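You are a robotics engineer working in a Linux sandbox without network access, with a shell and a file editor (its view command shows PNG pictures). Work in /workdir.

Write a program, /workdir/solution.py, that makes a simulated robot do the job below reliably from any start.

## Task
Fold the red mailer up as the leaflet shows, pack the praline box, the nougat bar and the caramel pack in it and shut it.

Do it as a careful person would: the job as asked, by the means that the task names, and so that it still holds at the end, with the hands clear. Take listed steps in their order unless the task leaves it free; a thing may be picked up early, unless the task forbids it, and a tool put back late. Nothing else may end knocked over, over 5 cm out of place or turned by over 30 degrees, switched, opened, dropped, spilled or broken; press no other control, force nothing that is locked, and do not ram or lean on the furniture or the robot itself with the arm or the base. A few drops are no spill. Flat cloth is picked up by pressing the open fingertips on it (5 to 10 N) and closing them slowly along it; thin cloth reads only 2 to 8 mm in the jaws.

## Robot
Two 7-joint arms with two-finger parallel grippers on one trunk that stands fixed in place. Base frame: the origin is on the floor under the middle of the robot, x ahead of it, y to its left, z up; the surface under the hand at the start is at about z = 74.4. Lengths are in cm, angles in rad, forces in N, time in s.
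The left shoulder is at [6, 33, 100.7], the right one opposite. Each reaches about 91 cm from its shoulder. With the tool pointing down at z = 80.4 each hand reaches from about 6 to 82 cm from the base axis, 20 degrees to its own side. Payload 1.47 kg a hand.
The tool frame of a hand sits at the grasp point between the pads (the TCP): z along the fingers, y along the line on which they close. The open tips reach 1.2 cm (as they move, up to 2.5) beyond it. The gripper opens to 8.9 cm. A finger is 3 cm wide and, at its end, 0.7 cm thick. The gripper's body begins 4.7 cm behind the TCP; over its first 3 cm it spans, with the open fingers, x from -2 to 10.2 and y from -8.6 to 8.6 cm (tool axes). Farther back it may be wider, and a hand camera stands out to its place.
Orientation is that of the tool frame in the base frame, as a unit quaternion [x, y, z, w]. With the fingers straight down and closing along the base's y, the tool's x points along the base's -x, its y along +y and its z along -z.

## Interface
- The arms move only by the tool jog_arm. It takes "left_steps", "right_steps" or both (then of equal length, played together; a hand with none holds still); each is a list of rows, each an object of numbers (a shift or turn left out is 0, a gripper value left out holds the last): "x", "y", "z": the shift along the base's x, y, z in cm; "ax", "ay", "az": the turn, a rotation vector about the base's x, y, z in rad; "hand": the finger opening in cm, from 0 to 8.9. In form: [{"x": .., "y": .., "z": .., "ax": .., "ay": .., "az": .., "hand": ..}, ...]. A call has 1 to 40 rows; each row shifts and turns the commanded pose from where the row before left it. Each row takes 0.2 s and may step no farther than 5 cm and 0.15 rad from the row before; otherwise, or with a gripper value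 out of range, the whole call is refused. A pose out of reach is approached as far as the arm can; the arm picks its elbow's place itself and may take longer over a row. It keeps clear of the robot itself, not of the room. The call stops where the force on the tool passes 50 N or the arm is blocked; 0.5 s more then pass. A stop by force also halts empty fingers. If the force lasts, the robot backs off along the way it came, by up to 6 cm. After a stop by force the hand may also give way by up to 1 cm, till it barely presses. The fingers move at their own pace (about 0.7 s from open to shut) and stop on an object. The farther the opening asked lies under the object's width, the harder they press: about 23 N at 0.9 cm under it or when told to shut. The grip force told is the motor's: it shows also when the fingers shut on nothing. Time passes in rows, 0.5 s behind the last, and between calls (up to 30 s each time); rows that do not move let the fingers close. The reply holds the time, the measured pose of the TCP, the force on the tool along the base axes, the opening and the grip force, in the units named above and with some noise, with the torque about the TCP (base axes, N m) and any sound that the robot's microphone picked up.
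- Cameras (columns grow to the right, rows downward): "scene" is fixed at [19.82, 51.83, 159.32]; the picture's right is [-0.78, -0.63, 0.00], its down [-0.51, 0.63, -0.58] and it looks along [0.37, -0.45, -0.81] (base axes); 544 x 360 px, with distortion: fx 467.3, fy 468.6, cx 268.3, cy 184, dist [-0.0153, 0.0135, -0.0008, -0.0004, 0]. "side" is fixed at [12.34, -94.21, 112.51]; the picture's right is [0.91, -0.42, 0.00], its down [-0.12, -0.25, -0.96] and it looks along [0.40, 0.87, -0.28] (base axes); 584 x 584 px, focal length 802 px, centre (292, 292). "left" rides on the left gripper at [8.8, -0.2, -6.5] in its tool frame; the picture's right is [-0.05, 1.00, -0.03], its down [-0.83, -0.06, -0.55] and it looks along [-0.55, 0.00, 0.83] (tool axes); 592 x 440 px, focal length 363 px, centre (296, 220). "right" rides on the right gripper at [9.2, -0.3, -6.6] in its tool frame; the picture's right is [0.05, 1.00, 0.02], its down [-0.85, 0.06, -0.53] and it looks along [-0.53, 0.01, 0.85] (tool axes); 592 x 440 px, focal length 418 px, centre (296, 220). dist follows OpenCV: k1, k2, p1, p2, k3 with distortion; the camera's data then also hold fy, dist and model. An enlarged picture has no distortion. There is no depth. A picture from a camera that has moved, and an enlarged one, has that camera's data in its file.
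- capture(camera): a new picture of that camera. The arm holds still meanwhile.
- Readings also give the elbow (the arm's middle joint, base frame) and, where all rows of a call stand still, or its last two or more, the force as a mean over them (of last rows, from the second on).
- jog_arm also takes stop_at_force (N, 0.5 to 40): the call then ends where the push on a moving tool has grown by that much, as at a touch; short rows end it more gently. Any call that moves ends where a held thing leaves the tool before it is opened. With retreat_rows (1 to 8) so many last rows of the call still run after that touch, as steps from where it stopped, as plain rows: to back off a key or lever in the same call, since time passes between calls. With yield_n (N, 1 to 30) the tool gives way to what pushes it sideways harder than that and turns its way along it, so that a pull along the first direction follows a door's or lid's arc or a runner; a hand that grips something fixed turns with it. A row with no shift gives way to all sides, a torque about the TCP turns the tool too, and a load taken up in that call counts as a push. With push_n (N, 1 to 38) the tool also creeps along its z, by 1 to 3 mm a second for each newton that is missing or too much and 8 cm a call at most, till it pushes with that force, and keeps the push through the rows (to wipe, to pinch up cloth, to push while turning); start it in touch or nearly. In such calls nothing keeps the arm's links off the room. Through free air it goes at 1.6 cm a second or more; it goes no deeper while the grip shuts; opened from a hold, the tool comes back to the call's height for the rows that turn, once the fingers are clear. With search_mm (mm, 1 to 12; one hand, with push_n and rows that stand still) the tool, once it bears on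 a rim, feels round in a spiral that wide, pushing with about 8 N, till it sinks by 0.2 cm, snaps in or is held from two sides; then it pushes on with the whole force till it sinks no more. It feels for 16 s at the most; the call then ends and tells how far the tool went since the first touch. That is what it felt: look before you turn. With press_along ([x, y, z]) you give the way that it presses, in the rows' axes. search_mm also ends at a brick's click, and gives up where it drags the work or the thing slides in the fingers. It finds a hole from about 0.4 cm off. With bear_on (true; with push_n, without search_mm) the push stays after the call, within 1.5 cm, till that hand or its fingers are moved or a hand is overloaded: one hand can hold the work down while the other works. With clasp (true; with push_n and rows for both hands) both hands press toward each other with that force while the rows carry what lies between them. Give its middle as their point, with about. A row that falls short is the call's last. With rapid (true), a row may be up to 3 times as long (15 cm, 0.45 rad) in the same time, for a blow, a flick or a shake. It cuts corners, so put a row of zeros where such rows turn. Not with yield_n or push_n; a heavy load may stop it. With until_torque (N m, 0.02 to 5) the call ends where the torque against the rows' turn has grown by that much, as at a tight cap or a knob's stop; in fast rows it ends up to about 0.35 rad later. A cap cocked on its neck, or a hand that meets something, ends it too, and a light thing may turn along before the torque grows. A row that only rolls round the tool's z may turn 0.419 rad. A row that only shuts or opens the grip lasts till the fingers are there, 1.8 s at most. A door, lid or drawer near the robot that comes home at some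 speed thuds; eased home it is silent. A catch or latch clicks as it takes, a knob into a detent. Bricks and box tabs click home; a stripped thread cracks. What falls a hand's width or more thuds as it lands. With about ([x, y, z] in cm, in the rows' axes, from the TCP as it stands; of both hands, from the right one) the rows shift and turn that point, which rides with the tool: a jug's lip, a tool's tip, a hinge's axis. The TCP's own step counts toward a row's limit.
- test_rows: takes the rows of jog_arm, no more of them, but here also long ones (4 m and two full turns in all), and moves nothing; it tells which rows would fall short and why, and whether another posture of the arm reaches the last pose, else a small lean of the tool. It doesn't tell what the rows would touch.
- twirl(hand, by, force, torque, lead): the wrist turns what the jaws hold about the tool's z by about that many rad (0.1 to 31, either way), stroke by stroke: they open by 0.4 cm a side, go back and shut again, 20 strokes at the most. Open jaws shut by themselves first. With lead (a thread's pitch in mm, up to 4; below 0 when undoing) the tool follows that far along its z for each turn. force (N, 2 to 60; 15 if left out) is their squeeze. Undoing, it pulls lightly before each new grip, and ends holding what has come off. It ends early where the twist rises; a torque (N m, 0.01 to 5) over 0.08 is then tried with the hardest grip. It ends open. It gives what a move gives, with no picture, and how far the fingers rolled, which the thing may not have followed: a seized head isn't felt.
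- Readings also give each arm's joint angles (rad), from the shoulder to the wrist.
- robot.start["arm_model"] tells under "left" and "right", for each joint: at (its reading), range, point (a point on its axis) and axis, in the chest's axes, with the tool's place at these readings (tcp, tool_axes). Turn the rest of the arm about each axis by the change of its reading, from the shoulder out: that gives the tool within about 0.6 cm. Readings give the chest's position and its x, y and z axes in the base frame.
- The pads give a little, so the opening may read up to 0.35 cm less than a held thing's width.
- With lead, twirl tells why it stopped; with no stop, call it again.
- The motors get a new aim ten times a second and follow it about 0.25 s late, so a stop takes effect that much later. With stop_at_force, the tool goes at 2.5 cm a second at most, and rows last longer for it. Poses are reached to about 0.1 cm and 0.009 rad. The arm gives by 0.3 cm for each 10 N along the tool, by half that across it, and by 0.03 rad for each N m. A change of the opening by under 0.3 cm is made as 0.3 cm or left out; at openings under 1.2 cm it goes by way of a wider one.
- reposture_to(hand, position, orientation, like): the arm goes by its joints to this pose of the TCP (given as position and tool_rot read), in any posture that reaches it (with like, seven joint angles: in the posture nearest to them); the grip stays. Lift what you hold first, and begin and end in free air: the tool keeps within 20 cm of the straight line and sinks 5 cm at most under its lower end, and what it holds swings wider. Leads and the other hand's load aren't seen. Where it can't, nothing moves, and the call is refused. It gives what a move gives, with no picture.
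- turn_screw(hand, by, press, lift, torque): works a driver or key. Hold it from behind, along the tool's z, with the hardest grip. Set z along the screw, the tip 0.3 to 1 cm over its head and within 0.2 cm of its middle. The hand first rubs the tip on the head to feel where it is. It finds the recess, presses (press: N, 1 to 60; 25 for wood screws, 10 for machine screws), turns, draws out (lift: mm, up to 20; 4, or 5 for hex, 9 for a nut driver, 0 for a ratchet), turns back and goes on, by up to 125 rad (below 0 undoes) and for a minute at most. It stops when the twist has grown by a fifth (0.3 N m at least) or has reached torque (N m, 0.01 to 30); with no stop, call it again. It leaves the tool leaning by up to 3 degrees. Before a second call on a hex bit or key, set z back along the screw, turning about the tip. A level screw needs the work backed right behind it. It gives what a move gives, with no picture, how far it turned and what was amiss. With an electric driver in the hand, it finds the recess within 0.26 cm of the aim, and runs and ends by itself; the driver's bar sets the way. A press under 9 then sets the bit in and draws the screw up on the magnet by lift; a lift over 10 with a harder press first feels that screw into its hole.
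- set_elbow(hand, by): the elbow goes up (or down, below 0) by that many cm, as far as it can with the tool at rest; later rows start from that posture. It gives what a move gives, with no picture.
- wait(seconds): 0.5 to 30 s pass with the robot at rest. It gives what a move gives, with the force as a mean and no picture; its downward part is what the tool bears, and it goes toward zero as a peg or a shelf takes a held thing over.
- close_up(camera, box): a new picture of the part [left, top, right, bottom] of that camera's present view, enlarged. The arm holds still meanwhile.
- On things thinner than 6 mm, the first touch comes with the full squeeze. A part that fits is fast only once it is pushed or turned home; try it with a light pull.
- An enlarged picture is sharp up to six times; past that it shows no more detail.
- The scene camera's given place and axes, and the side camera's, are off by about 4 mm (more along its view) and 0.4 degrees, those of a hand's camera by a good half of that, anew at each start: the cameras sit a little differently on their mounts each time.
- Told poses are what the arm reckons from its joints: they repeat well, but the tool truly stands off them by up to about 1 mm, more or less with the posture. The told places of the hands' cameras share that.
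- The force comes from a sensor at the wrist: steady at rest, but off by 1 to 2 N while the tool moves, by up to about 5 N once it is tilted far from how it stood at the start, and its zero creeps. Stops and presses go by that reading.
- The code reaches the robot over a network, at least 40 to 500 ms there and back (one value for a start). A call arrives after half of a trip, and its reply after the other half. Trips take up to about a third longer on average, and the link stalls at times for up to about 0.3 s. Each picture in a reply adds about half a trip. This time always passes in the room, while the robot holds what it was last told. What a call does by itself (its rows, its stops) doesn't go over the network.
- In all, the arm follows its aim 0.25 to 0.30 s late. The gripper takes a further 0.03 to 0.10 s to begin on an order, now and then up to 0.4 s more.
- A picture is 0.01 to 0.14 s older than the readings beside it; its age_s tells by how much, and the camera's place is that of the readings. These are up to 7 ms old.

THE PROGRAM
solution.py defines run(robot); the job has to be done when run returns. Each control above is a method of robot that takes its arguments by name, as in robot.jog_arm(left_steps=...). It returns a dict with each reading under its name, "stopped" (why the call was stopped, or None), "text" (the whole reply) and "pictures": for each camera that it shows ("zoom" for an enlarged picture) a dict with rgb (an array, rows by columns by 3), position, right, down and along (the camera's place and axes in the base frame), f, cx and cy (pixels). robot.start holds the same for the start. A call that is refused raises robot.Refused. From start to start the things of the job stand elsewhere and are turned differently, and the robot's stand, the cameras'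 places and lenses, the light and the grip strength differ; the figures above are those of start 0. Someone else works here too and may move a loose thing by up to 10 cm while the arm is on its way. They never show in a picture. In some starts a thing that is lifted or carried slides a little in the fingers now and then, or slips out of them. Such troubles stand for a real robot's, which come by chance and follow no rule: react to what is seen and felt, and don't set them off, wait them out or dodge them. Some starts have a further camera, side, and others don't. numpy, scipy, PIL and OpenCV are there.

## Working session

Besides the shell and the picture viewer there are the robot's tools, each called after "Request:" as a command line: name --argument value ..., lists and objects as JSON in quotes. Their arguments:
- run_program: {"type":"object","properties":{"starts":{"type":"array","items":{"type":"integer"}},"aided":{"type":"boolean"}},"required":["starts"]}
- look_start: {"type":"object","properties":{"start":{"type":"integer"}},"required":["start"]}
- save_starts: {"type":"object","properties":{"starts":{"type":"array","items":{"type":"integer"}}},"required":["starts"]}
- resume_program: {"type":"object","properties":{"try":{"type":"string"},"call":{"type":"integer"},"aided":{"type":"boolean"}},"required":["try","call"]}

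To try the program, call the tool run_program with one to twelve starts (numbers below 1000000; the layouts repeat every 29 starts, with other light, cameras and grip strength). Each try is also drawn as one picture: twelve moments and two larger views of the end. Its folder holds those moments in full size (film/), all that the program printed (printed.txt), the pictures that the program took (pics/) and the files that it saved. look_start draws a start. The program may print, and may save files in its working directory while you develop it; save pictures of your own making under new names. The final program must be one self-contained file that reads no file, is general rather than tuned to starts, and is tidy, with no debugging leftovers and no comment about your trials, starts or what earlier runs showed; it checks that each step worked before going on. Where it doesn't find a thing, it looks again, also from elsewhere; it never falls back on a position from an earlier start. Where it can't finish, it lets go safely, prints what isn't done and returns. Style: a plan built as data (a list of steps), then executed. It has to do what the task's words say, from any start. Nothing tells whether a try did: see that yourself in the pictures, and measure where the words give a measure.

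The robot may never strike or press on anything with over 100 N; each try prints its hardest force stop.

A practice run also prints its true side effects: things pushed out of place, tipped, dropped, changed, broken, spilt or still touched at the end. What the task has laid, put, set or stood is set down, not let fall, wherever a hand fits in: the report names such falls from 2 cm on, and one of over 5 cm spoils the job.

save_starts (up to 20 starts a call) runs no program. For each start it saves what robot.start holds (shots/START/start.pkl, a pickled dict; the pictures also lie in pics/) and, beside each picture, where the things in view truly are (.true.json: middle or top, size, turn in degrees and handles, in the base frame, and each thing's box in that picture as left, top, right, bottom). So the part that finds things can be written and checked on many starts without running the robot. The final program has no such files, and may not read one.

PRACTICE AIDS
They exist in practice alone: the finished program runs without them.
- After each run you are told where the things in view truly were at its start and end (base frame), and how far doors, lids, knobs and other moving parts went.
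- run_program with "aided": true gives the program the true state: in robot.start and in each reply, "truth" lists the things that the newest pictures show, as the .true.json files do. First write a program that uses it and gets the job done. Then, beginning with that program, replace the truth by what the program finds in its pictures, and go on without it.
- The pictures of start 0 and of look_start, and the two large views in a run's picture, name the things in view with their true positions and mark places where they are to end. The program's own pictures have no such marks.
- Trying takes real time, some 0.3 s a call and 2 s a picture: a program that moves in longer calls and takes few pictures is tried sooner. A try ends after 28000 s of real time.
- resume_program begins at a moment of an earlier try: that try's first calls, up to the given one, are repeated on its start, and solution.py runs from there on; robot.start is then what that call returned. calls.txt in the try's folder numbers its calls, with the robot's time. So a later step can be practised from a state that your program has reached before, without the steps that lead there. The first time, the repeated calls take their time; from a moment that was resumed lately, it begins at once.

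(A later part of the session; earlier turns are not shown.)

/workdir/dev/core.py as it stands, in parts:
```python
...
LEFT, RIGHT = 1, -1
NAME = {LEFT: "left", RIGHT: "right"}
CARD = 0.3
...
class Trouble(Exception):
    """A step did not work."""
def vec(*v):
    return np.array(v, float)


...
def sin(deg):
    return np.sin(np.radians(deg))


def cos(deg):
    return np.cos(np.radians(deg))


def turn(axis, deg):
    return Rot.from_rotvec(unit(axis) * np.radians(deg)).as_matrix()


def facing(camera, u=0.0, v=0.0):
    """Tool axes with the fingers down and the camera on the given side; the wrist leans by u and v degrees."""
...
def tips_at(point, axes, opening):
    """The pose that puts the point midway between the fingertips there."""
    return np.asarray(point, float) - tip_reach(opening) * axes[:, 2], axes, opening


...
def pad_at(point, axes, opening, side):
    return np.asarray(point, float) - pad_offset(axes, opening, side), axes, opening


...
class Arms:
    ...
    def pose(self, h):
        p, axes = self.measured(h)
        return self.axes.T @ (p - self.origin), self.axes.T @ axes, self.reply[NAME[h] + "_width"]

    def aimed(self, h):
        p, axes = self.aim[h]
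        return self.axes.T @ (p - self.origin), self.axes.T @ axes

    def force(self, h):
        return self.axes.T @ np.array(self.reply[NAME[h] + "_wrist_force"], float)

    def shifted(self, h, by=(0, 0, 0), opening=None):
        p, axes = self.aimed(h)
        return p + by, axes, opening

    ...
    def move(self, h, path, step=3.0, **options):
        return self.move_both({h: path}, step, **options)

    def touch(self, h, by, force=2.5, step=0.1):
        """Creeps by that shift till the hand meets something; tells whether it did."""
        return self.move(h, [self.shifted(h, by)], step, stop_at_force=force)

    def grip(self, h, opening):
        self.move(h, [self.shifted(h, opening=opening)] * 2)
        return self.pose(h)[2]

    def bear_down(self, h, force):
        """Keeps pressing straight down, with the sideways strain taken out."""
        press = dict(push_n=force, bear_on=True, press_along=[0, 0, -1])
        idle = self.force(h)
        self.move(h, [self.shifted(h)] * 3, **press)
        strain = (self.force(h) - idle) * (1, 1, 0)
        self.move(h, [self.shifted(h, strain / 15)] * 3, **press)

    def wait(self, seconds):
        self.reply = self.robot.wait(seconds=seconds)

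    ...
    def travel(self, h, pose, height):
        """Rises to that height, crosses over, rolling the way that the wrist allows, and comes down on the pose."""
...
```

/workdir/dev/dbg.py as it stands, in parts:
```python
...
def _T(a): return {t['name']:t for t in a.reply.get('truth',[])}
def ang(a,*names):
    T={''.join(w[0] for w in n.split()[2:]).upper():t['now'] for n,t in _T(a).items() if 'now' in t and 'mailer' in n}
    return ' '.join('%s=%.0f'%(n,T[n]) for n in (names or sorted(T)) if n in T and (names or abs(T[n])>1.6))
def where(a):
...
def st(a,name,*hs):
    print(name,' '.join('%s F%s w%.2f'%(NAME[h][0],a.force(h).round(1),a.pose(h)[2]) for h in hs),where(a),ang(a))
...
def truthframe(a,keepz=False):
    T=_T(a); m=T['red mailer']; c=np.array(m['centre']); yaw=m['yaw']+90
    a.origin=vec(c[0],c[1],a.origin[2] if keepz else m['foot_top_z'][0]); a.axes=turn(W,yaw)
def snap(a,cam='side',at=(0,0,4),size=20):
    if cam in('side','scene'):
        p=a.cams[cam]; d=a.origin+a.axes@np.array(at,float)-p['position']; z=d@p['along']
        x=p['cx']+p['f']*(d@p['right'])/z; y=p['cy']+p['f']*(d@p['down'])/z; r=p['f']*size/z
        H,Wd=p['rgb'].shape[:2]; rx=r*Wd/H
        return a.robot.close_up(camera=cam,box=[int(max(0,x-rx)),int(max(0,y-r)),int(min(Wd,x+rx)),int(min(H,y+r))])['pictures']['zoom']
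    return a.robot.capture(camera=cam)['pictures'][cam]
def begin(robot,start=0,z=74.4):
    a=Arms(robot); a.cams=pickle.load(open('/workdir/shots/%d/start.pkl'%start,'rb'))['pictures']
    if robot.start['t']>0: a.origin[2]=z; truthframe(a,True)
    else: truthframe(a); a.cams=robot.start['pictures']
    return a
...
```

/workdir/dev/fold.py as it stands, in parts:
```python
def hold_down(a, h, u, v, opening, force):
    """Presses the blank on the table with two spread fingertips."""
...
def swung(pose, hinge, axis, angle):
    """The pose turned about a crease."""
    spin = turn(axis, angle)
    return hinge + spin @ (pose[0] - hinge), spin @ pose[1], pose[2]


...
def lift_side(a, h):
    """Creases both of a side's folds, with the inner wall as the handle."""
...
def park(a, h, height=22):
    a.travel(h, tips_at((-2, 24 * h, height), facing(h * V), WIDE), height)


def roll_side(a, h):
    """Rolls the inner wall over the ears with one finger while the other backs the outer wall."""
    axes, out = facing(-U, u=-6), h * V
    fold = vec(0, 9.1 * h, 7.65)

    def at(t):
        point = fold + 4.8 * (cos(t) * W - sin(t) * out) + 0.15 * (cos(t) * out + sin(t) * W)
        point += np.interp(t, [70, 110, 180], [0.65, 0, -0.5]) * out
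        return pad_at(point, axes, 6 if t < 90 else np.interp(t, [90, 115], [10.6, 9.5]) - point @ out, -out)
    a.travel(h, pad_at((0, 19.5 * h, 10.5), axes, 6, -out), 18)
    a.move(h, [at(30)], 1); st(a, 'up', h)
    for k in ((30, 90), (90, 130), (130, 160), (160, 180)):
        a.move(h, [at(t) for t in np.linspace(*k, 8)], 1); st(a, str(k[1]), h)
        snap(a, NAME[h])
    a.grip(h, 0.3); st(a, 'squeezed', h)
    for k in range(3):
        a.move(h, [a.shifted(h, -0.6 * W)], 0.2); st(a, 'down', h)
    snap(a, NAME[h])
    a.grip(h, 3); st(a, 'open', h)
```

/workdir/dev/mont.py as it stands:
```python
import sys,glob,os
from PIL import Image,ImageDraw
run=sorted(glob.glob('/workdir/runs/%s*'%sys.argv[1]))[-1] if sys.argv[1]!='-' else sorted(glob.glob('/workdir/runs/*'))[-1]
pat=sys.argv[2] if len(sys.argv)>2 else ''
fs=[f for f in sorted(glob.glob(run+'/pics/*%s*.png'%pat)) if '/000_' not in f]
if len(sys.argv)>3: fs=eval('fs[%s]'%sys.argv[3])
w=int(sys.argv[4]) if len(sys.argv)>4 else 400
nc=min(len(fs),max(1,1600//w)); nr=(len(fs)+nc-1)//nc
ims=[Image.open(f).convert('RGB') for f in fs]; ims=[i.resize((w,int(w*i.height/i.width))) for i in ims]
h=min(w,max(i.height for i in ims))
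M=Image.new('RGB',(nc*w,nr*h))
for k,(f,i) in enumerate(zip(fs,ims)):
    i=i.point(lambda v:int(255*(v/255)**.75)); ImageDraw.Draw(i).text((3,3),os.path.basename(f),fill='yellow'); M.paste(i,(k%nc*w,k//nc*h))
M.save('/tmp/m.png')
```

View /tmp/m.png

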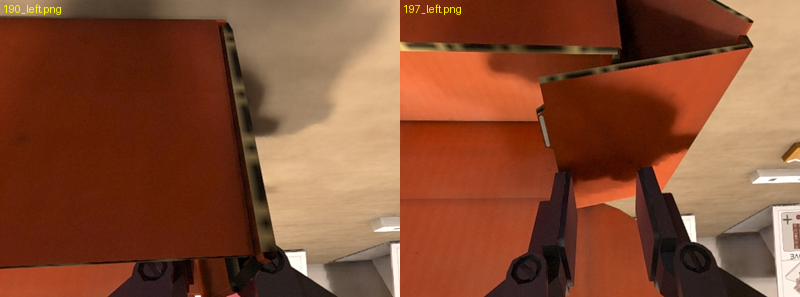

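```bash
cd /workdir/dev; python3 - <<'EOF'
s=open('fold.py').read()
s=s.replace("axes, out = facing(-U, u=-6), h * V\n    fold = vec(0, 9.1 * h, 7.65)","axes, out = facing(-U, u=-18), h * V\n    fold = vec(2.0, 9.1 * h, 7.65)")
s=s.replace("pad_at((0, 19.5 * h, 10.5)","pad_at((2.0, 19.5 * h, 10.5)")
i=s.index("        snap(a, NAME[h])\n    a.grip(h, 0.3)")
s=s[:i]+'''    a.grip(h, 1.0); st(a, 'squeezed', h)
    for f in (10, 18, 26, 34):
        a.move(h,[a.shifted(h)]*5,push_n=f,press_along=[0,0,-1]); st(a,'tips z %.2f'%(a.pose(h)[0]+2.5*axes[:,2])[2],h)
    a.grip(h, 3); st(a, 'open', h)
    a.move(h,[a.shifted(h,8*W)]); st(a,'up',h); snap(a,NAME[h])
'''
open('fold.py','w').write(s)
EOF
cat > e4.py <<'EOF'
def run(robot):
    a=begin(robot); h=LEFT
    try:
        roll_side(a,h)
    except Trouble as e: print('TROUBLE',e); st(a,'',LEFT,RIGHT); snap(a)
EOF
./mk e4.py
```

```text
(no output)
```

Request:
resume_program --try "035_start0" --call 129 --aided true

```text
start 0: the program ran to its end; ended at 420 s after 15 calls; force stops 0; side effects: sweets box right front ear is still touched; sweets box left roll is still touched; sweets box right dust is still touched; sweets box right back ear is still touched; picture: runs/038_start0/film.png
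truly, at the start (base frame, cm): red mailer middle [42.8, 3.3, 74.5], turned -87.0 degrees; praline box middle [51.5, -40.5, 75.2], turned -27.0 degrees; red mailer inside top [43.2, 3.3, 74.7], turned -87.0 degrees; nougat bar middle [48.7, -27.8, 75.1], turned -26.0 degrees; caramel pack middle [35.9, -27.1, 75.2], turned 119.0 degrees; red mailer front wall middle [33.5, 2.8, 74.5], turned to 0.0 degrees (shut 90.0, open 0.0); red mailer left front ear middle [32.9, 14.4, 74.5], turned to -0.0 degrees (shut 90.0, open 0.0); red mailer left outer wall middle [42.1, 16.1, 74.5], turned to -0.0 degrees (shut 90.0, open 0.0); red mailer back wall middle [52.1, 3.8, 74.5], turned to -0.0 degrees (shut 90.0, open 0.0); red mailer right front ear middle [34.2, -8.8, 74.5], turned to -0.0 degrees (shut 90.0, open 0.0); red mailer right outer wall middle [43.5, -9.5, 74.5], turned to -0.0 degrees (shut 90.0, open 0.0); red mailer left wall top middle [41.9, 19.9, 74.5], turned to 0.0 degrees (shut 90.0, open 0.0); red mailer left back ear middle [51.4, 15.4, 74.5], turned to 0.0 degrees (shut 90.0, open 0.0); red mailer right wall top middle [43.7, -13.3, 74.5], turned to 0.0 degrees (shut 90.0, open 0.0); red mailer right back ear middle [52.6, -7.8, 74.5], turned to 0.0 degrees (shut 90.0, open 0.0); red mailer left inner wall middle [41.7, 23.6, 74.5], turned to 0.0 degrees (shut 90.0, open 0.0)
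truly, at the end (base frame, cm): red mailer middle [43.4, 3.8, 74.7], turned -88.0 degrees; praline box middle [51.5, -40.5, 75.2], turned -27.0 degrees; nougat bar middle [48.7, -27.8, 75.1], turned -26.0 degrees; caramel pack middle [35.9, -27.1, 75.2], turned 119.0 degrees; red mailer left wall top middle [43.0, 14.0, 82.0], turned to 38.5 degrees (shut 90.0, open 0.0); red mailer left inner wall middle [43.2, 10.5, 81.3], turned to 76.9 degrees (shut 90.0, open 0.0); red mailer right front ear middle [40.6, -5.0, 77.8], turned to 98.3 degrees (shut 90.0, open 0.0); red mailer right back ear middle [47.1, -5.7, 77.8], turned to 79.0 degrees (shut 90.0, open 0.0); red mailer left lid wing middle [48.9, 14.5, 87.5], turned to 0.0 degrees (shut 90.0, open 0.0); red mailer left outer wall middle [43.0, 13.6, 78.3], turned to 80.1 degrees (shut 90.0, open 0.0); red mailer left back ear middle [46.3, 12.8, 78.1], turned to 89.1 degrees (shut 90.0, open 0.0); red mailer right outer wall middle [43.9, -9.0, 74.5], turned to 1.1 degrees (shut 90.0, open 0.0); red mailer left front ear middle [39.9, 12.6, 78.1], turned to 89.8 degrees (shut 90.0, open 0.0); red mailer right lid wing middle [49.8, -7.0, 87.2], turned to -1.5 degrees (shut 90.0, open 0.0); red mailer right wall top middle [44.1, -12.8, 74.5], turned to 1.0 degrees (shut 90.0, open 0.0); red mailer lid middle [49.3, 3.8, 87.3], turned to -1.9 degrees (shut 90.0, open 0.0)
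truly, parts that move: red mailer front wall turns from 90 (shut) to 0 (open) degrees: 0 at the start, 0 to 92.3 on the way, 92.3 at the end; red mailer left front ear turns from 90 (shut) to 0 (open) degrees: -0 at the start, -0 to 98 on the way, 89.8 at the end; red mailer left outer wall turns from 90 (shut) to 0 (open) degrees: -0 at the start, -0 to 90.5 on the way, 80.1 at the end; red mailer back wall turns from 90 (shut) to 0 (open) degrees: -0 at the start, -0 to 90.9 on the way, 90.9 at the end; red mailer right front ear turns from 90 (shut) to 0 (open) degrees: -0 at the start, -0 to 99.4 on the way, 98.3 at the end; red mailer right outer wall turns from 90 (shut) to 0 (open) degrees: -0 at the start, -0 to 1.1 on the way, 1.1 at the end; red mailer left wall top turns from 90 (shut) to 0 (open) degrees: 0 at the start, 0 to 69.8 on the way, 38.5 at the end; red mailer left back ear turns from 90 (shut) to 0 (open) degrees: 0 at the start, 0 to 90.6 on the way, 89.1 at the end
up l F[0.  1.2 0.5] w5.92 [0.  0.  0.1] 0/0 FW=92 LBE=89 LIW=35 LOW=87 LWT=3 RBE=80 RFE=99
90 l F[0.2 1.  2.1] w5.92 [0.  0.  0.1] 0/0 LBE=90 LFE=98 LIW=77 LOW=90 LWT=14 RBE=80 RFE=99
130 l F[ 1.  -0.5  1.7] w4.36 [0.  0.  0.1] 0/0 BW=90 LBE=90 LFE=98 LIW=116 LOW=90 LWT=12 RBE=80 RFE=99
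160 l F[-1.  -0.6  5. ] w2.64 [0.  0.  0.1] 0/0 BW=91 LBE=91 LFE=91 LIW=140 LOW=90 LWT=13 RBE=80 RFE=99
180 l F[ 0.2 -4.6  2.6] w1.76 [0.  0.2 0.1] 0/0 LBE=90 LFE=90 LIW=131 LOW=90 LWT=35 RBE=80 RFE=99
squeezed l F[ 0.8 -3.1  1.2] w1.52 [0.  0.2 0.1] 0/0 LBE=90 LFE=90 LIW=128 LOW=90 LWT=42 RBE=80 RFE=99
tips z 3.15 l F[-1.   0.8  8.3] w1.28 [0.  0.2 0.1] 0/0 LBE=90 LFE=90 LIW=125 LOW=90 LWT=49 RBE=79 RFE=99
tips z 1.73 l F[-0.2  0.8  5.2] w1.16 [0.  0.2 0.1] 0/0 BW=91 LBE=90 LFE=90 LIW=122 LOW=90 LWT=55 RBE=79 RFE=98
tips z 1.34 l F[-6.   4.8 23.5] w1.12 [0.  0.2 0.1] 0/0 BW=91 LBE=90 LFE=90 LIW=109 LOW=90 LWT=69 RBE=79 RFE=98
tips z 1.26 l F[-10.1   8.3  36.3] w1.12 [0.1 0.1 0.1] 0/0 BW=91 LBE=90 LFE=90 LIW=109 LOW=90 LWT=70 RBE=79 RFE=98
open l F[1.1 0.6 2.2] w2.96 [0.1 0.1 0.1] 0/0 BW=91 LBE=90 LFE=90 LIW=110 LOW=90 LWT=60 RBE=79 RFE=98
up l F[-0.1  0.6  0.4] w2.96 [0.1 0.3 0.3] 0/1 LBE=89 LFE=90 LIW=77 LOW=80 LWT=38 RBE=79 RFE=98
```

```bash
cd /workdir/dev; tail -16 ../runs/038_start0/calls.txt | tr '\n' ';'; cat > e4.py <<'EOF'
def run(robot):
    a=begin(robot); h=LEFT
    def s(n):
        T=_T(a); print(n,a.force(h).round(1),a.pose(h)[2],[T.get('red mailer left '+k,{}).get('now') for k in('outer wall','wall top','inner wall')],a.pose(h)[0].round(2))
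    try:
        s('start')
        a.move(h,[a.shifted(h,0.5*W)],0.2); s('eased')
        a.grip(h,0); s('shut')
        for f in (15,22,28,34):
            a.move(h,[a.shifted(h)]*5,push_n=f,press_along=[0,0,-1]); s(f)
        a.grip(h,1.2); s('loose')
        a.move(h,[a.shifted(h)]*5,push_n=25,press_along=[0,0,-1]); s(25)
        a.grip(h,3); a.move(h,[a.shifted(h,8*W)]); st(a,'up',h)
    except Trouble as e: print('TROUBLE',e); st(a,'',LEFT,RIGHT); snap(a)
EOF
./mk e4.py; cd ..; python3 -c "
from PIL import Image
a=Image.open('runs/030_start0/pics/022_zoom.png').convert('RGB').crop((40,420,400,560)).resize((900,350),Image.LANCZOS)
b=Image.open('runs/037_start0/pics/197_left.png').convert('RGB').crop((160,100,300,260)).resize((306,350),Image.LANCZOS)
M=Image.new('RGB',(1206,350));M.paste(a,(0,0));M.paste(b,(900,0));M.point(lambda v:int(255*(v/255)**.7)).save('/tmp/m.png')"
```

```text
129 387.7 s jog_arm;130 394.1 s jog_arm;131 397.6 s jog_arm;132 400.0 s jog_arm;133 402.4 s jog_arm;134 404.8 s jog_arm;135 407.1 s jog_arm;136 408.4 s jog_arm;137 410.1 s jog_arm;138 412.0 s jog_arm;139 413.8 s jog_arm;140 415.0 s jog_arm;141 416.4 s jog_arm;142 418.7 s jog_arm;143 420.1 s jog_arm;144 420.3 s capture;
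```

Request:
resume_program --try "038_start0" --call 139 --aided true

```text
start 0: the program ran to its end; ended at 431 s after 10 calls; force stops 0; side effects: sweets box right front ear is still touched; sweets box left inner is still touched; sweets box right dust is still touched; sweets box right back ear is still touched; picture: runs/039_start0/film.png
truly, at the start (base frame, cm): red mailer middle [42.8, 3.3, 74.5], turned -87.0 degrees; praline box middle [51.5, -40.5, 75.2], turned -27.0 degrees; red mailer inside top [43.2, 3.3, 74.7], turned -87.0 degrees; nougat bar middle [48.7, -27.8, 75.1], turned -26.0 degrees; caramel pack middle [35.9, -27.1, 75.2], turned 119.0 degrees; red mailer front wall middle [33.5, 2.8, 74.5], turned to 0.0 degrees (shut 90.0, open 0.0); red mailer left front ear middle [32.9, 14.4, 74.5], turned to -0.0 degrees (shut 90.0, open 0.0); red mailer left outer wall middle [42.1, 16.1, 74.5], turned to -0.0 degrees (shut 90.0, open 0.0); red mailer back wall middle [52.1, 3.8, 74.5], turned to -0.0 degrees (shut 90.0, open 0.0); red mailer right front ear middle [34.2, -8.8, 74.5], turned to -0.0 degrees (shut 90.0, open 0.0); red mailer right outer wall middle [43.5, -9.5, 74.5], turned to -0.0 degrees (shut 90.0, open 0.0); red mailer left wall top middle [41.9, 19.9, 74.5], turned to 0.0 degrees (shut 90.0, open 0.0); red mailer left back ear middle [51.4, 15.4, 74.5], turned to 0.0 degrees (shut 90.0, open 0.0); red mailer right wall top middle [43.7, -13.3, 74.5], turned to 0.0 degrees (shut 90.0, open 0.0); red mailer right back ear middle [52.6, -7.8, 74.5], turned to 0.0 degrees (shut 90.0, open 0.0); red mailer left inner wall middle [41.7, 23.6, 74.5], turned to 0.0 degrees (shut 90.0, open 0.0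)
truly, at the end (base frame, cm): red mailer middle [43.3, 3.8, 74.7], turned -87.0 degrees; praline box middle [51.5, -40.5, 75.2], turned -27.0 degrees; red mailer inside top [43.7, 3.9, 74.9], turned -87.0 degrees; nougat bar middle [48.7, -27.8, 75.1], turned -26.0 degrees; caramel pack middle [35.9, -27.1, 75.2], turned 119.0 degrees; red mailer left inner wall middle [42.8, 13.7, 81.8], turned to 76.8 degrees (shut 90.0, open 0.0); red mailer right front ear middle [40.6, -5.0, 77.8], turned to 97.6 degrees (shut 90.0, open 0.0); red mailer right back ear middle [47.0, -5.6, 77.8], turned to 78.1 degrees (shut 90.0, open 0.0); red mailer left lid wing middle [48.7, 14.6, 87.6], turned to 0.0 degrees (shut 90.0, open 0.0); red mailer left wall top middle [42.7, 17.1, 80.9], turned to 39.4 degrees (shut 90.0, open 0.0); red mailer left back ear middle [46.1, 13.0, 78.2], turned to 88.9 degrees (shut 90.0, open 0.0); red mailer right outer wall middle [43.9, -8.9, 74.5], turned to 1.2 degrees (shut 90.0, open 0.0); red mailer left outer wall middle [42.8, 15.1, 77.8], turned to 53.9 degrees (shut 90.0, open 0.0); red mailer left front ear middle [39.7, 12.6, 78.2], turned to 89.5 degrees (shut 90.0, open 0.0); red mailer right lid wing middle [49.8, -6.9, 87.2], turned to -1.5 degrees (shut 90.0, open 0.0); red mailer right wall top middle [44.1, -12.7, 74.5], turned to 1.0 degrees (shut 90.0, open 0.0)
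truly, parts that move: red mailer front wall turns from 90 (shut) to 0 (open) degrees: 0 at the start, 0 to 92.3 on the way, 92.3 at the end; red mailer left front ear turns from 90 (shut) to 0 (open) degrees: -0 at the start, -0 to 98 on the way, 89.5 at the end; red mailer left outer wall turns from 90 (shut) to 0 (open) degrees: -0 at the start, -0 to 90.5 on the way, 53.9 at the end; red mailer back wall turns from 90 (shut) to 0 (open) degrees: -0 at the start, -0 to 90.9 on the way, 90.9 at the end; red mailer right front ear turns from 90 (shut) to 0 (open) degrees: -0 at the start, -0 to 99.4 on the way, 97.6 at the end; red mailer right outer wall turns from 90 (shut) to 0 (open) degrees: -0 at the start, -0 to 1.3 on the way, 1.2 at the end; red mailer left wall top turns from 90 (shut) to 0 (open) degrees: 0 at the start, 0 to 69.4 on the way, 39.4 at the end; red mailer left back ear turns from 90 (shut) to 0 (open) degrees: 0 at the start, 0 to 90.6 on the way, 88.9 at the end
start [-6.   4.8 23.5] 1.12 [89.9, 69.3, 108.7] [1.37 8.85 3.72]
eased [-0.5  1.1  9.6] 1.12 [89.9, 69.2, 109.2] [1.36 8.87 3.72]
shut [-1.   2.2 10. ] 0.92 [90.0, 68.9, 111.1] [1.36 8.96 3.74]
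15 [-1.4  4.1 12.9] 0.92 [90.0, 68.5, 111.5] [1.37 8.97 3.74]
22 [-4.7  5.8 21.5] 0.92 [90.0, 68.5, 111.5] [1.38 8.97 3.73]
28 [-6.7  7.  26.6] 0.92 [90.0, 68.8, 111.2] [1.4  8.97 3.71]
34 [-5.2  7.  30.5] 0.92 [90.0, 69.4, 110.7] [1.43 8.96 3.67]
loose [-1.4 -0.3  3.3] 1.24 [90.0, 65.0, 113.0] [1.31 8.98 3.75]
25 [-5.2  2.9 22.1] 1.28 [89.9, 69.2, 107.8] [1.4  8.86 3.71]
up l F[ 0.1 -0.1  0.6] w2.96 [0.  0.1 0.3] 1/1 LBE=89 LFE=90 LIW=77 LOW=73 LWT=40 RBE=78 RFE=98
```

View /tmp/m.png

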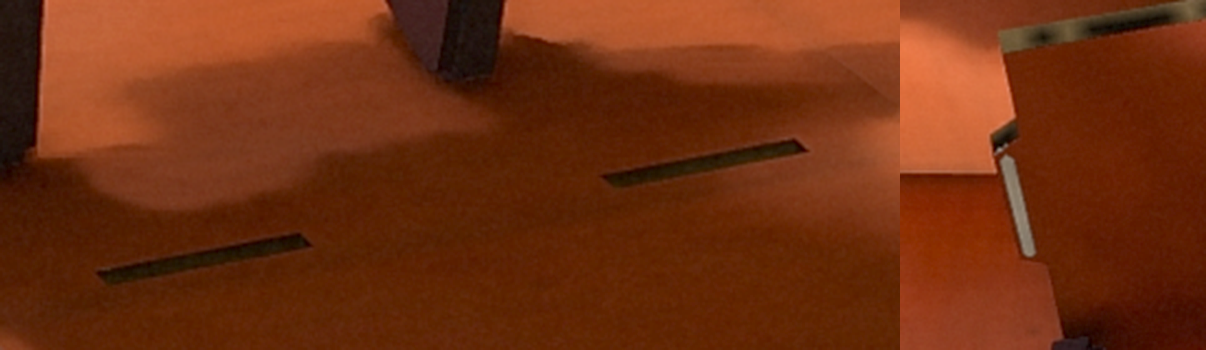

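```bash
cd /workdir/dev; cat > e4.py <<'EOF'
def run(robot):
    a=begin(robot); h=LEFT
    for c in('left','right'):
        r=robot.capture(camera=c); print([(t['name'][11:],t.get('now')) for t in r['truth']])
    r=robot.close_up(camera='left',box=[220,300,400,434])
    snap(a,'side',(-4,9,6),4)
    snap(a,'scene',(0,9,6),7)
EOF
./mk e4.py
```

```text
(no output)
```

Request:
resume_program --try "038_start0" --call 139 --aided true

```text
start 0: the program ran to its end; ended at 416 s after 5 calls; force stops 0; side effects: sweets box right front ear is still touched; sweets box left side is still touched; sweets box left roll is still touched; sweets box left inner is still touched; sweets box right dust is still touched; sweets box right back ear is still touched; picture: runs/040_start0/film.png
truly, at the start (base frame, cm): red mailer middle [42.8, 3.3, 74.5], turned -87.0 degrees; praline box middle [51.5, -40.5, 75.2], turned -27.0 degrees; red mailer inside top [43.2, 3.3, 74.7], turned -87.0 degrees; nougat bar middle [48.7, -27.8, 75.1], turned -26.0 degrees; caramel pack middle [35.9, -27.1, 75.2], turned 119.0 degrees; red mailer front wall middle [33.5, 2.8, 74.5], turned to 0.0 degrees (shut 90.0, open 0.0); red mailer left front ear middle [32.9, 14.4, 74.5], turned to -0.0 degrees (shut 90.0, open 0.0); red mailer left outer wall middle [42.1, 16.1, 74.5], turned to -0.0 degrees (shut 90.0, open 0.0); red mailer back wall middle [52.1, 3.8, 74.5], turned to -0.0 degrees (shut 90.0, open 0.0); red mailer right front ear middle [34.2, -8.8, 74.5], turned to -0.0 degrees (shut 90.0, open 0.0); red mailer right outer wall middle [43.5, -9.5, 74.5], turned to -0.0 degrees (shut 90.0, open 0.0); red mailer left wall top middle [41.9, 19.9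, 74.5], turned to 0.0 degrees (shut 90.0, open 0.0); red mailer left back ear middle [51.4, 15.4, 74.5], turned to 0.0 degrees (shut 90.0, open 0.0); red mailer right wall top middle [43.7, -13.3, 74.5], turned to 0.0 degrees (shut 90.0, open 0.0); red mailer right back ear middle [52.6, -7.8, 74.5], turned to 0.0 degrees (shut 90.0, open 0.0); red mailer left inner wall middle [41.7, 23.6, 74.5], turned to 0.0 degrees (shut 90.0, open 0.0)
truly, at the end (base frame, cm): red mailer middle [43.3, 3.7, 74.5], turned -88.0 degrees; praline box middle [51.5, -40.5, 75.2], turned -27.0 degrees; nougat bar middle [48.7, -27.8, 75.1], turned -26.0 degrees; caramel pack middle [35.9, -27.1, 75.2], turned 119.0 degrees; red mailer left inner wall middle [43.0, 12.2, 78.3], turned to 108.6 degrees (shut 90.0, open 0.0); red mailer left outer wall middle [43.0, 13.0, 78.0], turned to 89.9 degrees (shut 90.0, open 0.0); red mailer left wall top middle [43.0, 12.7, 81.6], turned to 69.4 degrees (shut 90.0, open 0.0); red mailer left front ear middle [39.8, 12.5, 77.8], turned to 89.6 degrees (shut 90.0, open 0.0); red mailer right front ear middle [40.5, -5.1, 77.8], turned to 98.5 degrees (shut 90.0, open 0.0); red mailer right back ear middle [47.0, -5.7, 77.8], turned to 79.2 degrees (shut 90.0, open 0.0); red mailer right outer wall middle [43.9, -9.1, 74.6], turned to 0.4 degrees (shut 90.0, open 0.0); red mailer right lid wing middle [49.7, -6.8, 87.2], turned to -1.5 degrees (shut 90.0, open 0.0); red mailer right wall top middle [44.0, -12.9, 74.6], turned to 1.0 degrees (shut 90.0, open 0.0); red mailer back wall middle [49.2, 3.9, 78.0], turned to 90.8 degrees (shut 90.0, open 0.0); red mailer left lid wing middle [48.8, 14.7, 87.2], turned to 0.0 degrees (shut 90.0,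 open 0.0); red mailer front wall middle [37.5, 3.4, 77.9], turned to 91.2 degrees (shut 90.0, open 0.0)
truly, parts that move: red mailer front wall turns from 90 (shut) to 0 (open) degrees: 0 at the start, 0 to 91.2 on the way, 91.2 at the end; red mailer left front ear turns from 90 (shut) to 0 (open) degrees: -0 at the start, -0 to 90.1 on the way, 89.6 at the end; red mailer left outer wall turns from 90 (shut) to 0 (open) degrees: -0 at the start, -0 to 89.9 on the way, 89.9 at the end; red mailer back wall turns from 90 (shut) to 0 (open) degrees: -0 at the start, -0 to 90.8 on the way, 90.8 at the end; red mailer right front ear turns from 90 (shut) to 0 (open) degrees: -0 at the start, -0 to 98.5 on the way, 98.5 at the end; red mailer right outer wall turns from 90 (shut) to 0 (open) degrees: -0 at the start, -0 to 0.4 on the way, 0.4 at the end; red mailer left wall top turns from 90 (shut) to 0 (open) degrees: 0 at the start, 0 to 69.4 on the way, 69.4 at the end; red mailer left back ear turns from 90 (shut) to 0 (open) degrees: 0 at the start, 0 to 89.6 on the way, 89.6 at the end
[('', None), ('', None), ('', None), ('k', None), ('left inner wall', 108.6), ('left outer wall', 89.9), ('left wall top', 69.4), ('left front ear', 90.1), ('right front ear', 98.5), ('right back ear', 79.2), ('right outer wall', 0.4), ('right lid wing', -1.5), ('right wall top', 1.0), ('back wall', 90.8), ('left lid wing', 0.0), ('front wall', 91.2)]
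[('', None), ('', None), ('', None), ('k', None), ('left inner wall', 108.6), ('left outer wall', 89.9), ('left wall top', 69.4), ('left front ear', 89.8), ('right front ear', 98.5), ('right back ear', 79.2), ('right outer wall', 0.4), ('right lid wing', -1.5), ('right wall top', 1.0), ('back wall', 90.8), ('left lid wing', 0.0), ('front wall', 91.2)]
```

```bash
cd /workdir; python3 dev/mont.py - '' :4 400; python3 -c "
from PIL import Image
m=Image.open('/tmp/m.png')
a=Image.open('runs/036_start0/pics/169_left.png').convert('RGB').crop((280,60,400,180)).resize((400,400),Image.LANCZOS)
b=Image.open('runs/036_start0/pics/180_left.png').convert('RGB').crop((260,250,380,370)).resize((400,400),Image.LANCZOS)
c=Image.open('runs/037_start0/pics/197_left.png').convert('RGB').crop((440,0,560,120)).resize((400,400),Image.LANCZOS)
M=Image.new('RGB',(1600,800));M.paste(m,(0,0))
for k,i in enumerate((a,b,c)): M.paste(i.point(lambda v:int(255*(v/255)**.6)),(400*k,400))
M.save('/tmp/m.png')"
```

```text
(no output)
```

View /tmp/m.png

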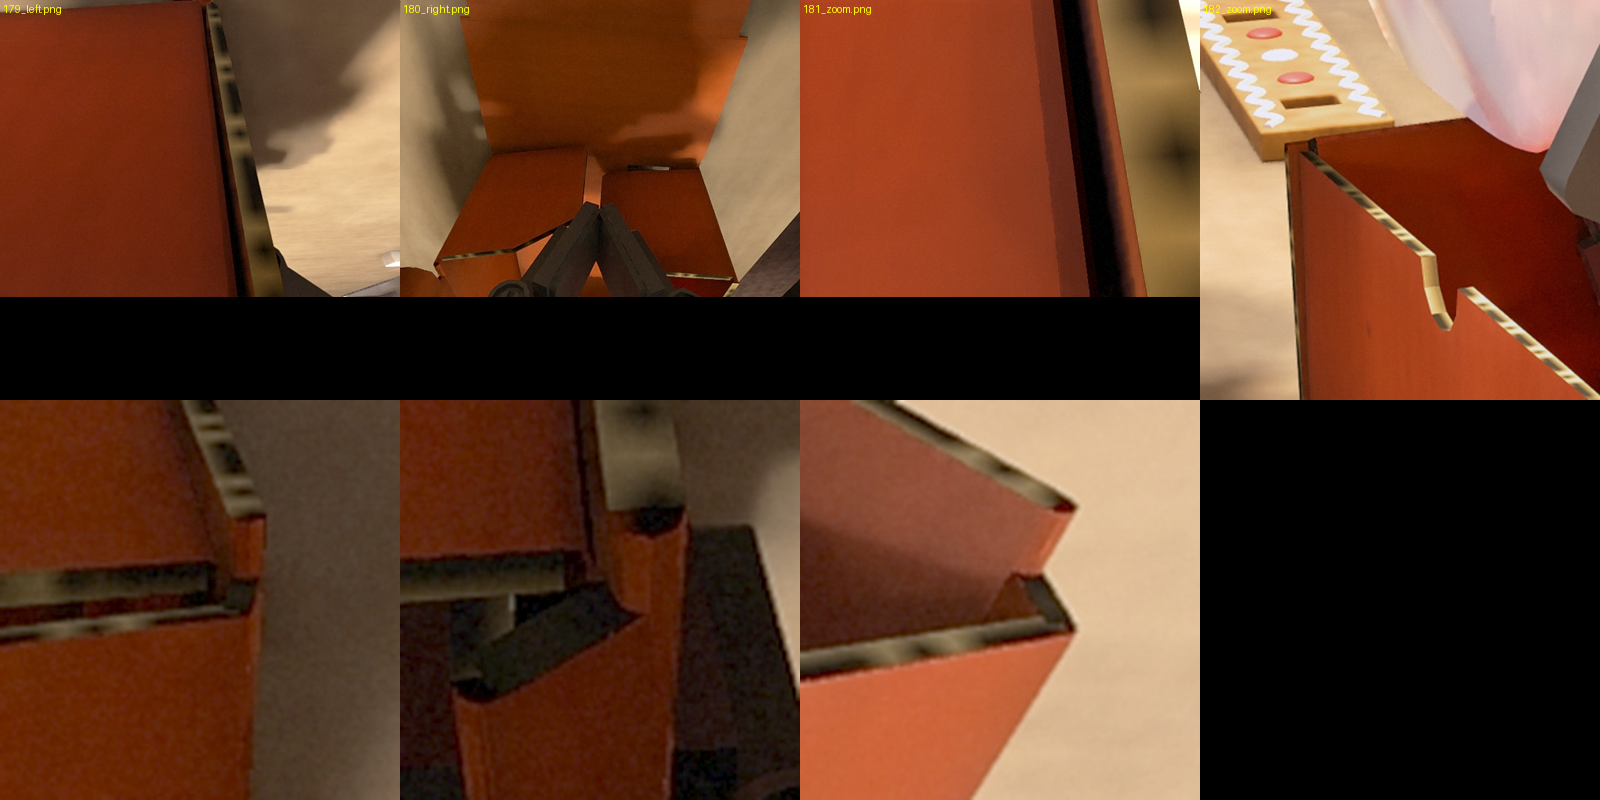

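```bash
cd /workdir/dev; cat > e4.py <<'EOF'
def run(robot):
    a=begin(robot); h=LEFT
    def s(n):
        T=_T(a); print(n,a.force(h).round(1),a.pose(h)[2],[T.get('red mailer left '+k,{}).get('now') for k in('outer wall','wall top','inner wall')],a.pose(h)[0].round(2))
    try:
        s('start')
        P=dict(push_n=28,press_along=[0,0,-1],bear_on=True)
        a.move(h,[a.shifted(h)]*4,**P); s('press')
        for k in(1,1,1,1,1,-5):
            a.move(h,[swung(a.shifted(h),vec(0,8.94,4),U,k)]*4,**P); s('rock %d'%k)
        a.move(h,[a.shifted(h,opening=0.7)]*4,**P); s('0.7')
        a.move(h,[a.shifted(h,opening=0)]*4,**P); s('0')
        P['push_n']=37
        a.move(h,[a.shifted(h)]*8,**P); s('37')
        a.move(h,[a.shifted(h,opening=1.5)]*8,**P); s('1.5')
        a.grip(h,3); a.move(h,[a.shifted(h,8*W)]); st(a,'up',h)
    except Trouble as e: print('TROUBLE',e); st(a,'',LEFT,RIGHT); snap(a)
EOF
./mk e4.py
```

```text
(no output)
```

Request:
resume_program --try "038_start0" --call 139 --aided true

```text
start 0: the program ran to its end; ended at 437 s after 14 calls; force stops 0; side effects: sweets box right front ear is still touched; sweets box right dust is still touched; sweets box right back ear is still touched; picture: runs/041_start0/film.png
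truly, at the start (base frame, cm): red mailer middle [42.8, 3.3, 74.5], turned -87.0 degrees; praline box middle [51.5, -40.5, 75.2], turned -27.0 degrees; red mailer inside top [43.2, 3.3, 74.7], turned -87.0 degrees; nougat bar middle [48.7, -27.8, 75.1], turned -26.0 degrees; caramel pack middle [35.9, -27.1, 75.2], turned 119.0 degrees; red mailer front wall middle [33.5, 2.8, 74.5], turned to 0.0 degrees (shut 90.0, open 0.0); red mailer left front ear middle [32.9, 14.4, 74.5], turned to -0.0 degrees (shut 90.0, open 0.0); red mailer left outer wall middle [42.1, 16.1, 74.5], turned to -0.0 degrees (shut 90.0, open 0.0); red mailer back wall middle [52.1, 3.8, 74.5], turned to -0.0 degrees (shut 90.0, open 0.0); red mailer right front ear middle [34.2, -8.8, 74.5], turned to -0.0 degrees (shut 90.0, open 0.0); red mailer right outer wall middle [43.5, -9.5, 74.5], turned to -0.0 degrees (shut 90.0, open 0.0); red mailer left wall top middle [41.9, 19.9, 74.5], turned to 0.0 degrees (shut 90.0, open 0.0); red mailer left back ear middle [51.4, 15.4, 74.5], turned to 0.0 degrees (shut 90.0, open 0.0); red mailer right wall top middle [43.7, -13.3, 74.5], turned to 0.0 degrees (shut 90.0, open 0.0); red mailer right back ear middle [52.6, -7.8, 74.5], turned to 0.0 degrees (shut 90.0, open 0.0); red mailer left inner wall middle [41.7, 23.6, 74.5], turned to 0.0 degrees (shut 90.0, open 0.0)
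truly, at the end (base frame, cm): red mailer middle [43.4, 3.6, 74.5], turned -88.0 degrees; praline box middle [51.5, -40.5, 75.2], turned -27.0 degrees; nougat bar middle [48.7, -27.8, 75.1], turned -26.0 degrees; caramel pack middle [35.9, -27.1, 75.2], turned 119.0 degrees; red mailer left wall top middle [43.1, 12.6, 81.4], turned to 91.8 degrees (shut 90.0, open 0.0); red mailer right front ear middle [40.5, -5.1, 77.8], turned to 99.0 degrees (shut 90.0, open 0.0); red mailer right back ear middle [47.0, -5.7, 77.8], turned to 79.7 degrees (shut 90.0, open 0.0); red mailer left lid wing middle [48.9, 14.6, 87.2], turned to 0.0 degrees (shut 90.0, open 0.0); red mailer left inner wall middle [43.1, 12.2, 78.0], turned to 87.6 degrees (shut 90.0, open 0.0); red mailer left outer wall middle [43.1, 12.9, 78.0], turned to 89.7 degrees (shut 90.0, open 0.0); red mailer left back ear middle [46.3, 12.7, 77.8], turned to 89.5 degrees (shut 90.0, open 0.0); red mailer right outer wall middle [43.9, -9.2, 74.6], turned to 0.4 degrees (shut 90.0, open 0.0); red mailer left front ear middle [39.9, 12.4, 77.8], turned to 90.1 degrees (shut 90.0, open 0.0); red mailer right lid wing middle [49.8, -7.0, 87.2], turned to -1.5 degrees (shut 90.0, open 0.0); red mailer right wall top middle [44.0, -13.0, 74.6], turned to 1.0 degrees (shut 90.0, open 0.0); red mailer lid middle [49.3, 3.8, 87.2], turned to -2.0 degrees (shut 90.0, open 0.0)
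truly, parts that move: red mailer front wall turns from 90 (shut) to 0 (open) degrees: 0 at the start, 0 to 0 on the way, 0 at the end; red mailer left front ear turns from 90 (shut) to 0 (open) degrees: -0 at the start, -0 to 90.1 on the way, 90.1 at the end; red mailer left outer wall turns from 90 (shut) to 0 (open) degrees: -0 at the start, -0 to 90.4 on the way, 89.7 at the end; red mailer back wall turns from 90 (shut) to 0 (open) degrees: -0 at the start, -0 to 90.9 on the way, 90.9 at the end; red mailer right front ear turns from 90 (shut) to 0 (open) degrees: -0 at the start, -0 to 99 on the way, 99 at the end; red mailer right outer wall turns from 90 (shut) to 0 (open) degrees: -0 at the start, -0 to 0.4 on the way, 0.4 at the end; red mailer left wall top turns from 90 (shut) to 0 (open) degrees: 0 at the start, 0 to 92.7 on the way, 91.8 at the end; red mailer left back ear turns from 90 (shut) to 0 (open) degrees: 0 at the start, 0 to 90.1 on the way, 89.5 at the end
start [-6.   4.8 23.5] 1.12 [89.9, 69.3, 108.7] [1.37 8.85 3.72]
press [-6.3  5.3 26. ] 1.12 [89.9, 69.5, 108.5] [1.38 8.85 3.7 ]
rock 1 [-7.3  7.2 29. ] 1.16 [89.9, 69.5, 108.5] [1.37 8.85 3.68]
rock 1 [-5.2  7.6 30.6] 1.2 [89.9, 69.4, 108.7] [1.38 8.84 3.67]
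rock 1 [-3.8  7.1 26.9] 1.2 [90.0, 69.3, 108.9] [1.39 8.84 3.67]
rock 1 [-4.6  7.7 30. ] 1.24 [90.0, 69.1, 109.6] [1.39 8.86 3.67]
   ! ['heard: click, click']
rock 1 [-4.4  6.2 27.7] 1.2 [90.4, 91.0, 89.4] [1.41 8.89 3.45]
rock -5 [-9.5  6.9 30.7] 1.2 [89.6, 89.8, 89.6] [1.49 8.77 3.46]
0.7 [-8.1  6.9 29.4] 1.08 [89.6, 90.0, 89.4] [1.49 8.82 3.44]
0 [-7.   5.7 22.6] 0.96 [89.6, 90.4, 90.0] [1.58 8.89 3.41]
37 [-7.2  8.6 35.1] 0.96 [89.6, 91.0, 89.4] [1.61 8.89 3.36]
1.5 [-6.8  7.1 37.3] 1.56 [90.4, 92.7, 87.6] [1.65 8.63 3.37]
up l F[-0.3  0.2  0.6] w3.04 [ 0.1 -0.1  0.1] 0/0 L=-2 LBE=90 LFE=90 LIW=88 LOW=90 LWT=92 RBE=80 RFE=99
```

```bash
cd /workdir/dev; python3 - <<'EOF'
s=open('fold.py').read()
i=s.index("    a.move(h, [at(30)], 1); st(a, 'up', h)")
s=s[:i]+'''    a.move(h, [at(t) for t in np.linspace(30, 180, 26)], 1); st(a, 'rolled', h)
    a.grip(h, 1.0)
    for rock, force in ((0, 16), (5, 12), (0, 28), (2, 28), (2, 28), (0, 35)):
        pose = swung(a.shifted(h), vec(0, 8.94 * h, 4), h * U, rock)
        a.move(h, [pose] * (8 if force == 16 else 4), push_n=force, press_along=[0, 0, -1]); st(a, 'press %.2f' % a.pose(h)[0][2], h)
        if 'click' in a.reply['text']: break
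    a.move(h, [(vec(a.aimed(h)[0][0], 8.94 * h, a.aimed(h)[0][2] + 1), axes, 3)], 0.5)
    a.move(h, [a.shifted(h, 8 * W)]); st(a, 'up', h)


def hold_inside(a, h):
    hold_down(a, h, 0, 0.5, 0, 26)


def hold_rim(a, h):
    a.travel(h, tips_at((0, 10.05 * h, 8.4), facing(h * V, v=25 * h), 6), 13)
    if not a.touch(h, -2.2 * W, 3, 0.1):
        raise Trouble("no rim")
    a.bear_down(h, 24); st(a, 'rim', h)


def pack(a, name, along, u, floor):
    h = RIGHT
    t = _T(a)[name]
    centre, (length, width, height) = a.axes.T @ (np.array(t['centre']) - a.origin), t['size']
    axis = a.axes.T @ vec(cos(t['yaw']), sin(t['yaw']), 0)
    if length < width: length, width, axis = width, length, np.cross(W, axis)
    axis *= np.sign(axis @ (centre - a.axes.T @ (vec(6, -33, 0) - a.origin)))
    lean = 8 if along[0] else 0
    def tool(d): return turn(np.cross(W, d), lean) @ facing(d)
    a.travel(h, tips_at((*centre[:2], 0.75), tool(axis), width + 1.8), 14)
    print(name, t['size'], a.grip(h, width - 0.5))
    p, axes, _ = a.pose(h)
    a.travel(h, (vec(u, 0, floor + p[2] + 0.8), tool(along), None), 13)
    a.touch(h, -1.5 * W, 2, 0.1); print(a.pose(h)[0][2] - p[2], a.force(h))
    a.grip(h, width + 0.7)
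    a.move(h, [a.shifted(h, 9 * W)], 1.5); t = _T(a).get(name); st(a, t and str(a.axes.T @ (np.array(t['centre']) - a.origin)))
    return floor + height


def fold_wing(a, h):
    hinge = vec(5.9, 8.2 * h, 12.3)

    def at(t, radius=4.6):
        along, push = cos(t) * h * V - sin(t) * U, -sin(t) * h * V - cos(t) * U
        axes = facing(h * V, np.interp(t, [0, 60, 155], [5, -5, -28]), 18 * h)
        bulk = 1.6 * abs(axes[:, 0] @ push) + 0.7 * abs(axes[:, 1] @ push) + CARD / 2
        return tips_at(hinge + radius * along - bulk * push, axes, 0)
    a.travel(h, tips_at((-3, 20 * h, 13), facing(h * V, v=18 * h), 0), 14)
    a.move(h, [at(-12, 10), at(-18)])
    for k in ((0, 40), (40, 90), (90, 168)):
        a.move(h, [at(t) for t in np.linspace(*k, 8)], 1); st(a, str(k[1]), h)
    snap(a)
    a.wait(12)
    a.move(h, [at(t) for t in np.linspace(168, 85, 8)] + [at(70, 9)], 1.5); st(a, 'rest')
'''
open('fold.py','w').write(s)
d=open('dbg.py').read()
d=d.replace("abs(T[n])>1.6)","abs(T[n])>1.6 and (abs(T[n]-90)>2.6 or n in('L','TF')))")
open('dbg.py','w').write(d)
EOF
python3 -c "
import json;print([t for t in json.load(open('/workdir/shots/0/pics/000_scene.true.json')) if 'pral' in t['name']])" 2>&1 | cut -c1-500
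cat > e4.py <<'EOF'
def run(robot):
    a=begin(robot); h=LEFT
    try:
        roll_side(a,LEFT)
        park(a,RIGHT,16); hold_inside(a,LEFT)
        lift_side(a,RIGHT)
        hold_rim(a,LEFT)
        roll_side(a,RIGHT)
        park(a,LEFT,16); truthframe(a,True)
        z=pack(a,'praline box',-U,0.25,0.3); z=pack(a,'nougat bar',-V,-1.1,z); z=pack(a,'caramel pack',-V,-1.1,z); snap(a,'right')
        hold_rim(a,RIGHT); fold_wing(a,LEFT)
        hold_rim(a,LEFT); fold_wing(a,RIGHT)
    except Trouble as e: print('TROUBLE',e); st(a,'',LEFT,RIGHT)
    snap(a)
EOF
./mk e4.py
```

```text
Traceback (most recent call last):
  File "<string>", line 2, in <module>
    import json;print([t for t in json.load(open('/workdir/shots/0/pics/000_scene.true.json')) if 'pral' in t['name']])
                                                                                                            ~^^^^^^^^
TypeError: string indices must be integers, not 'str'
```

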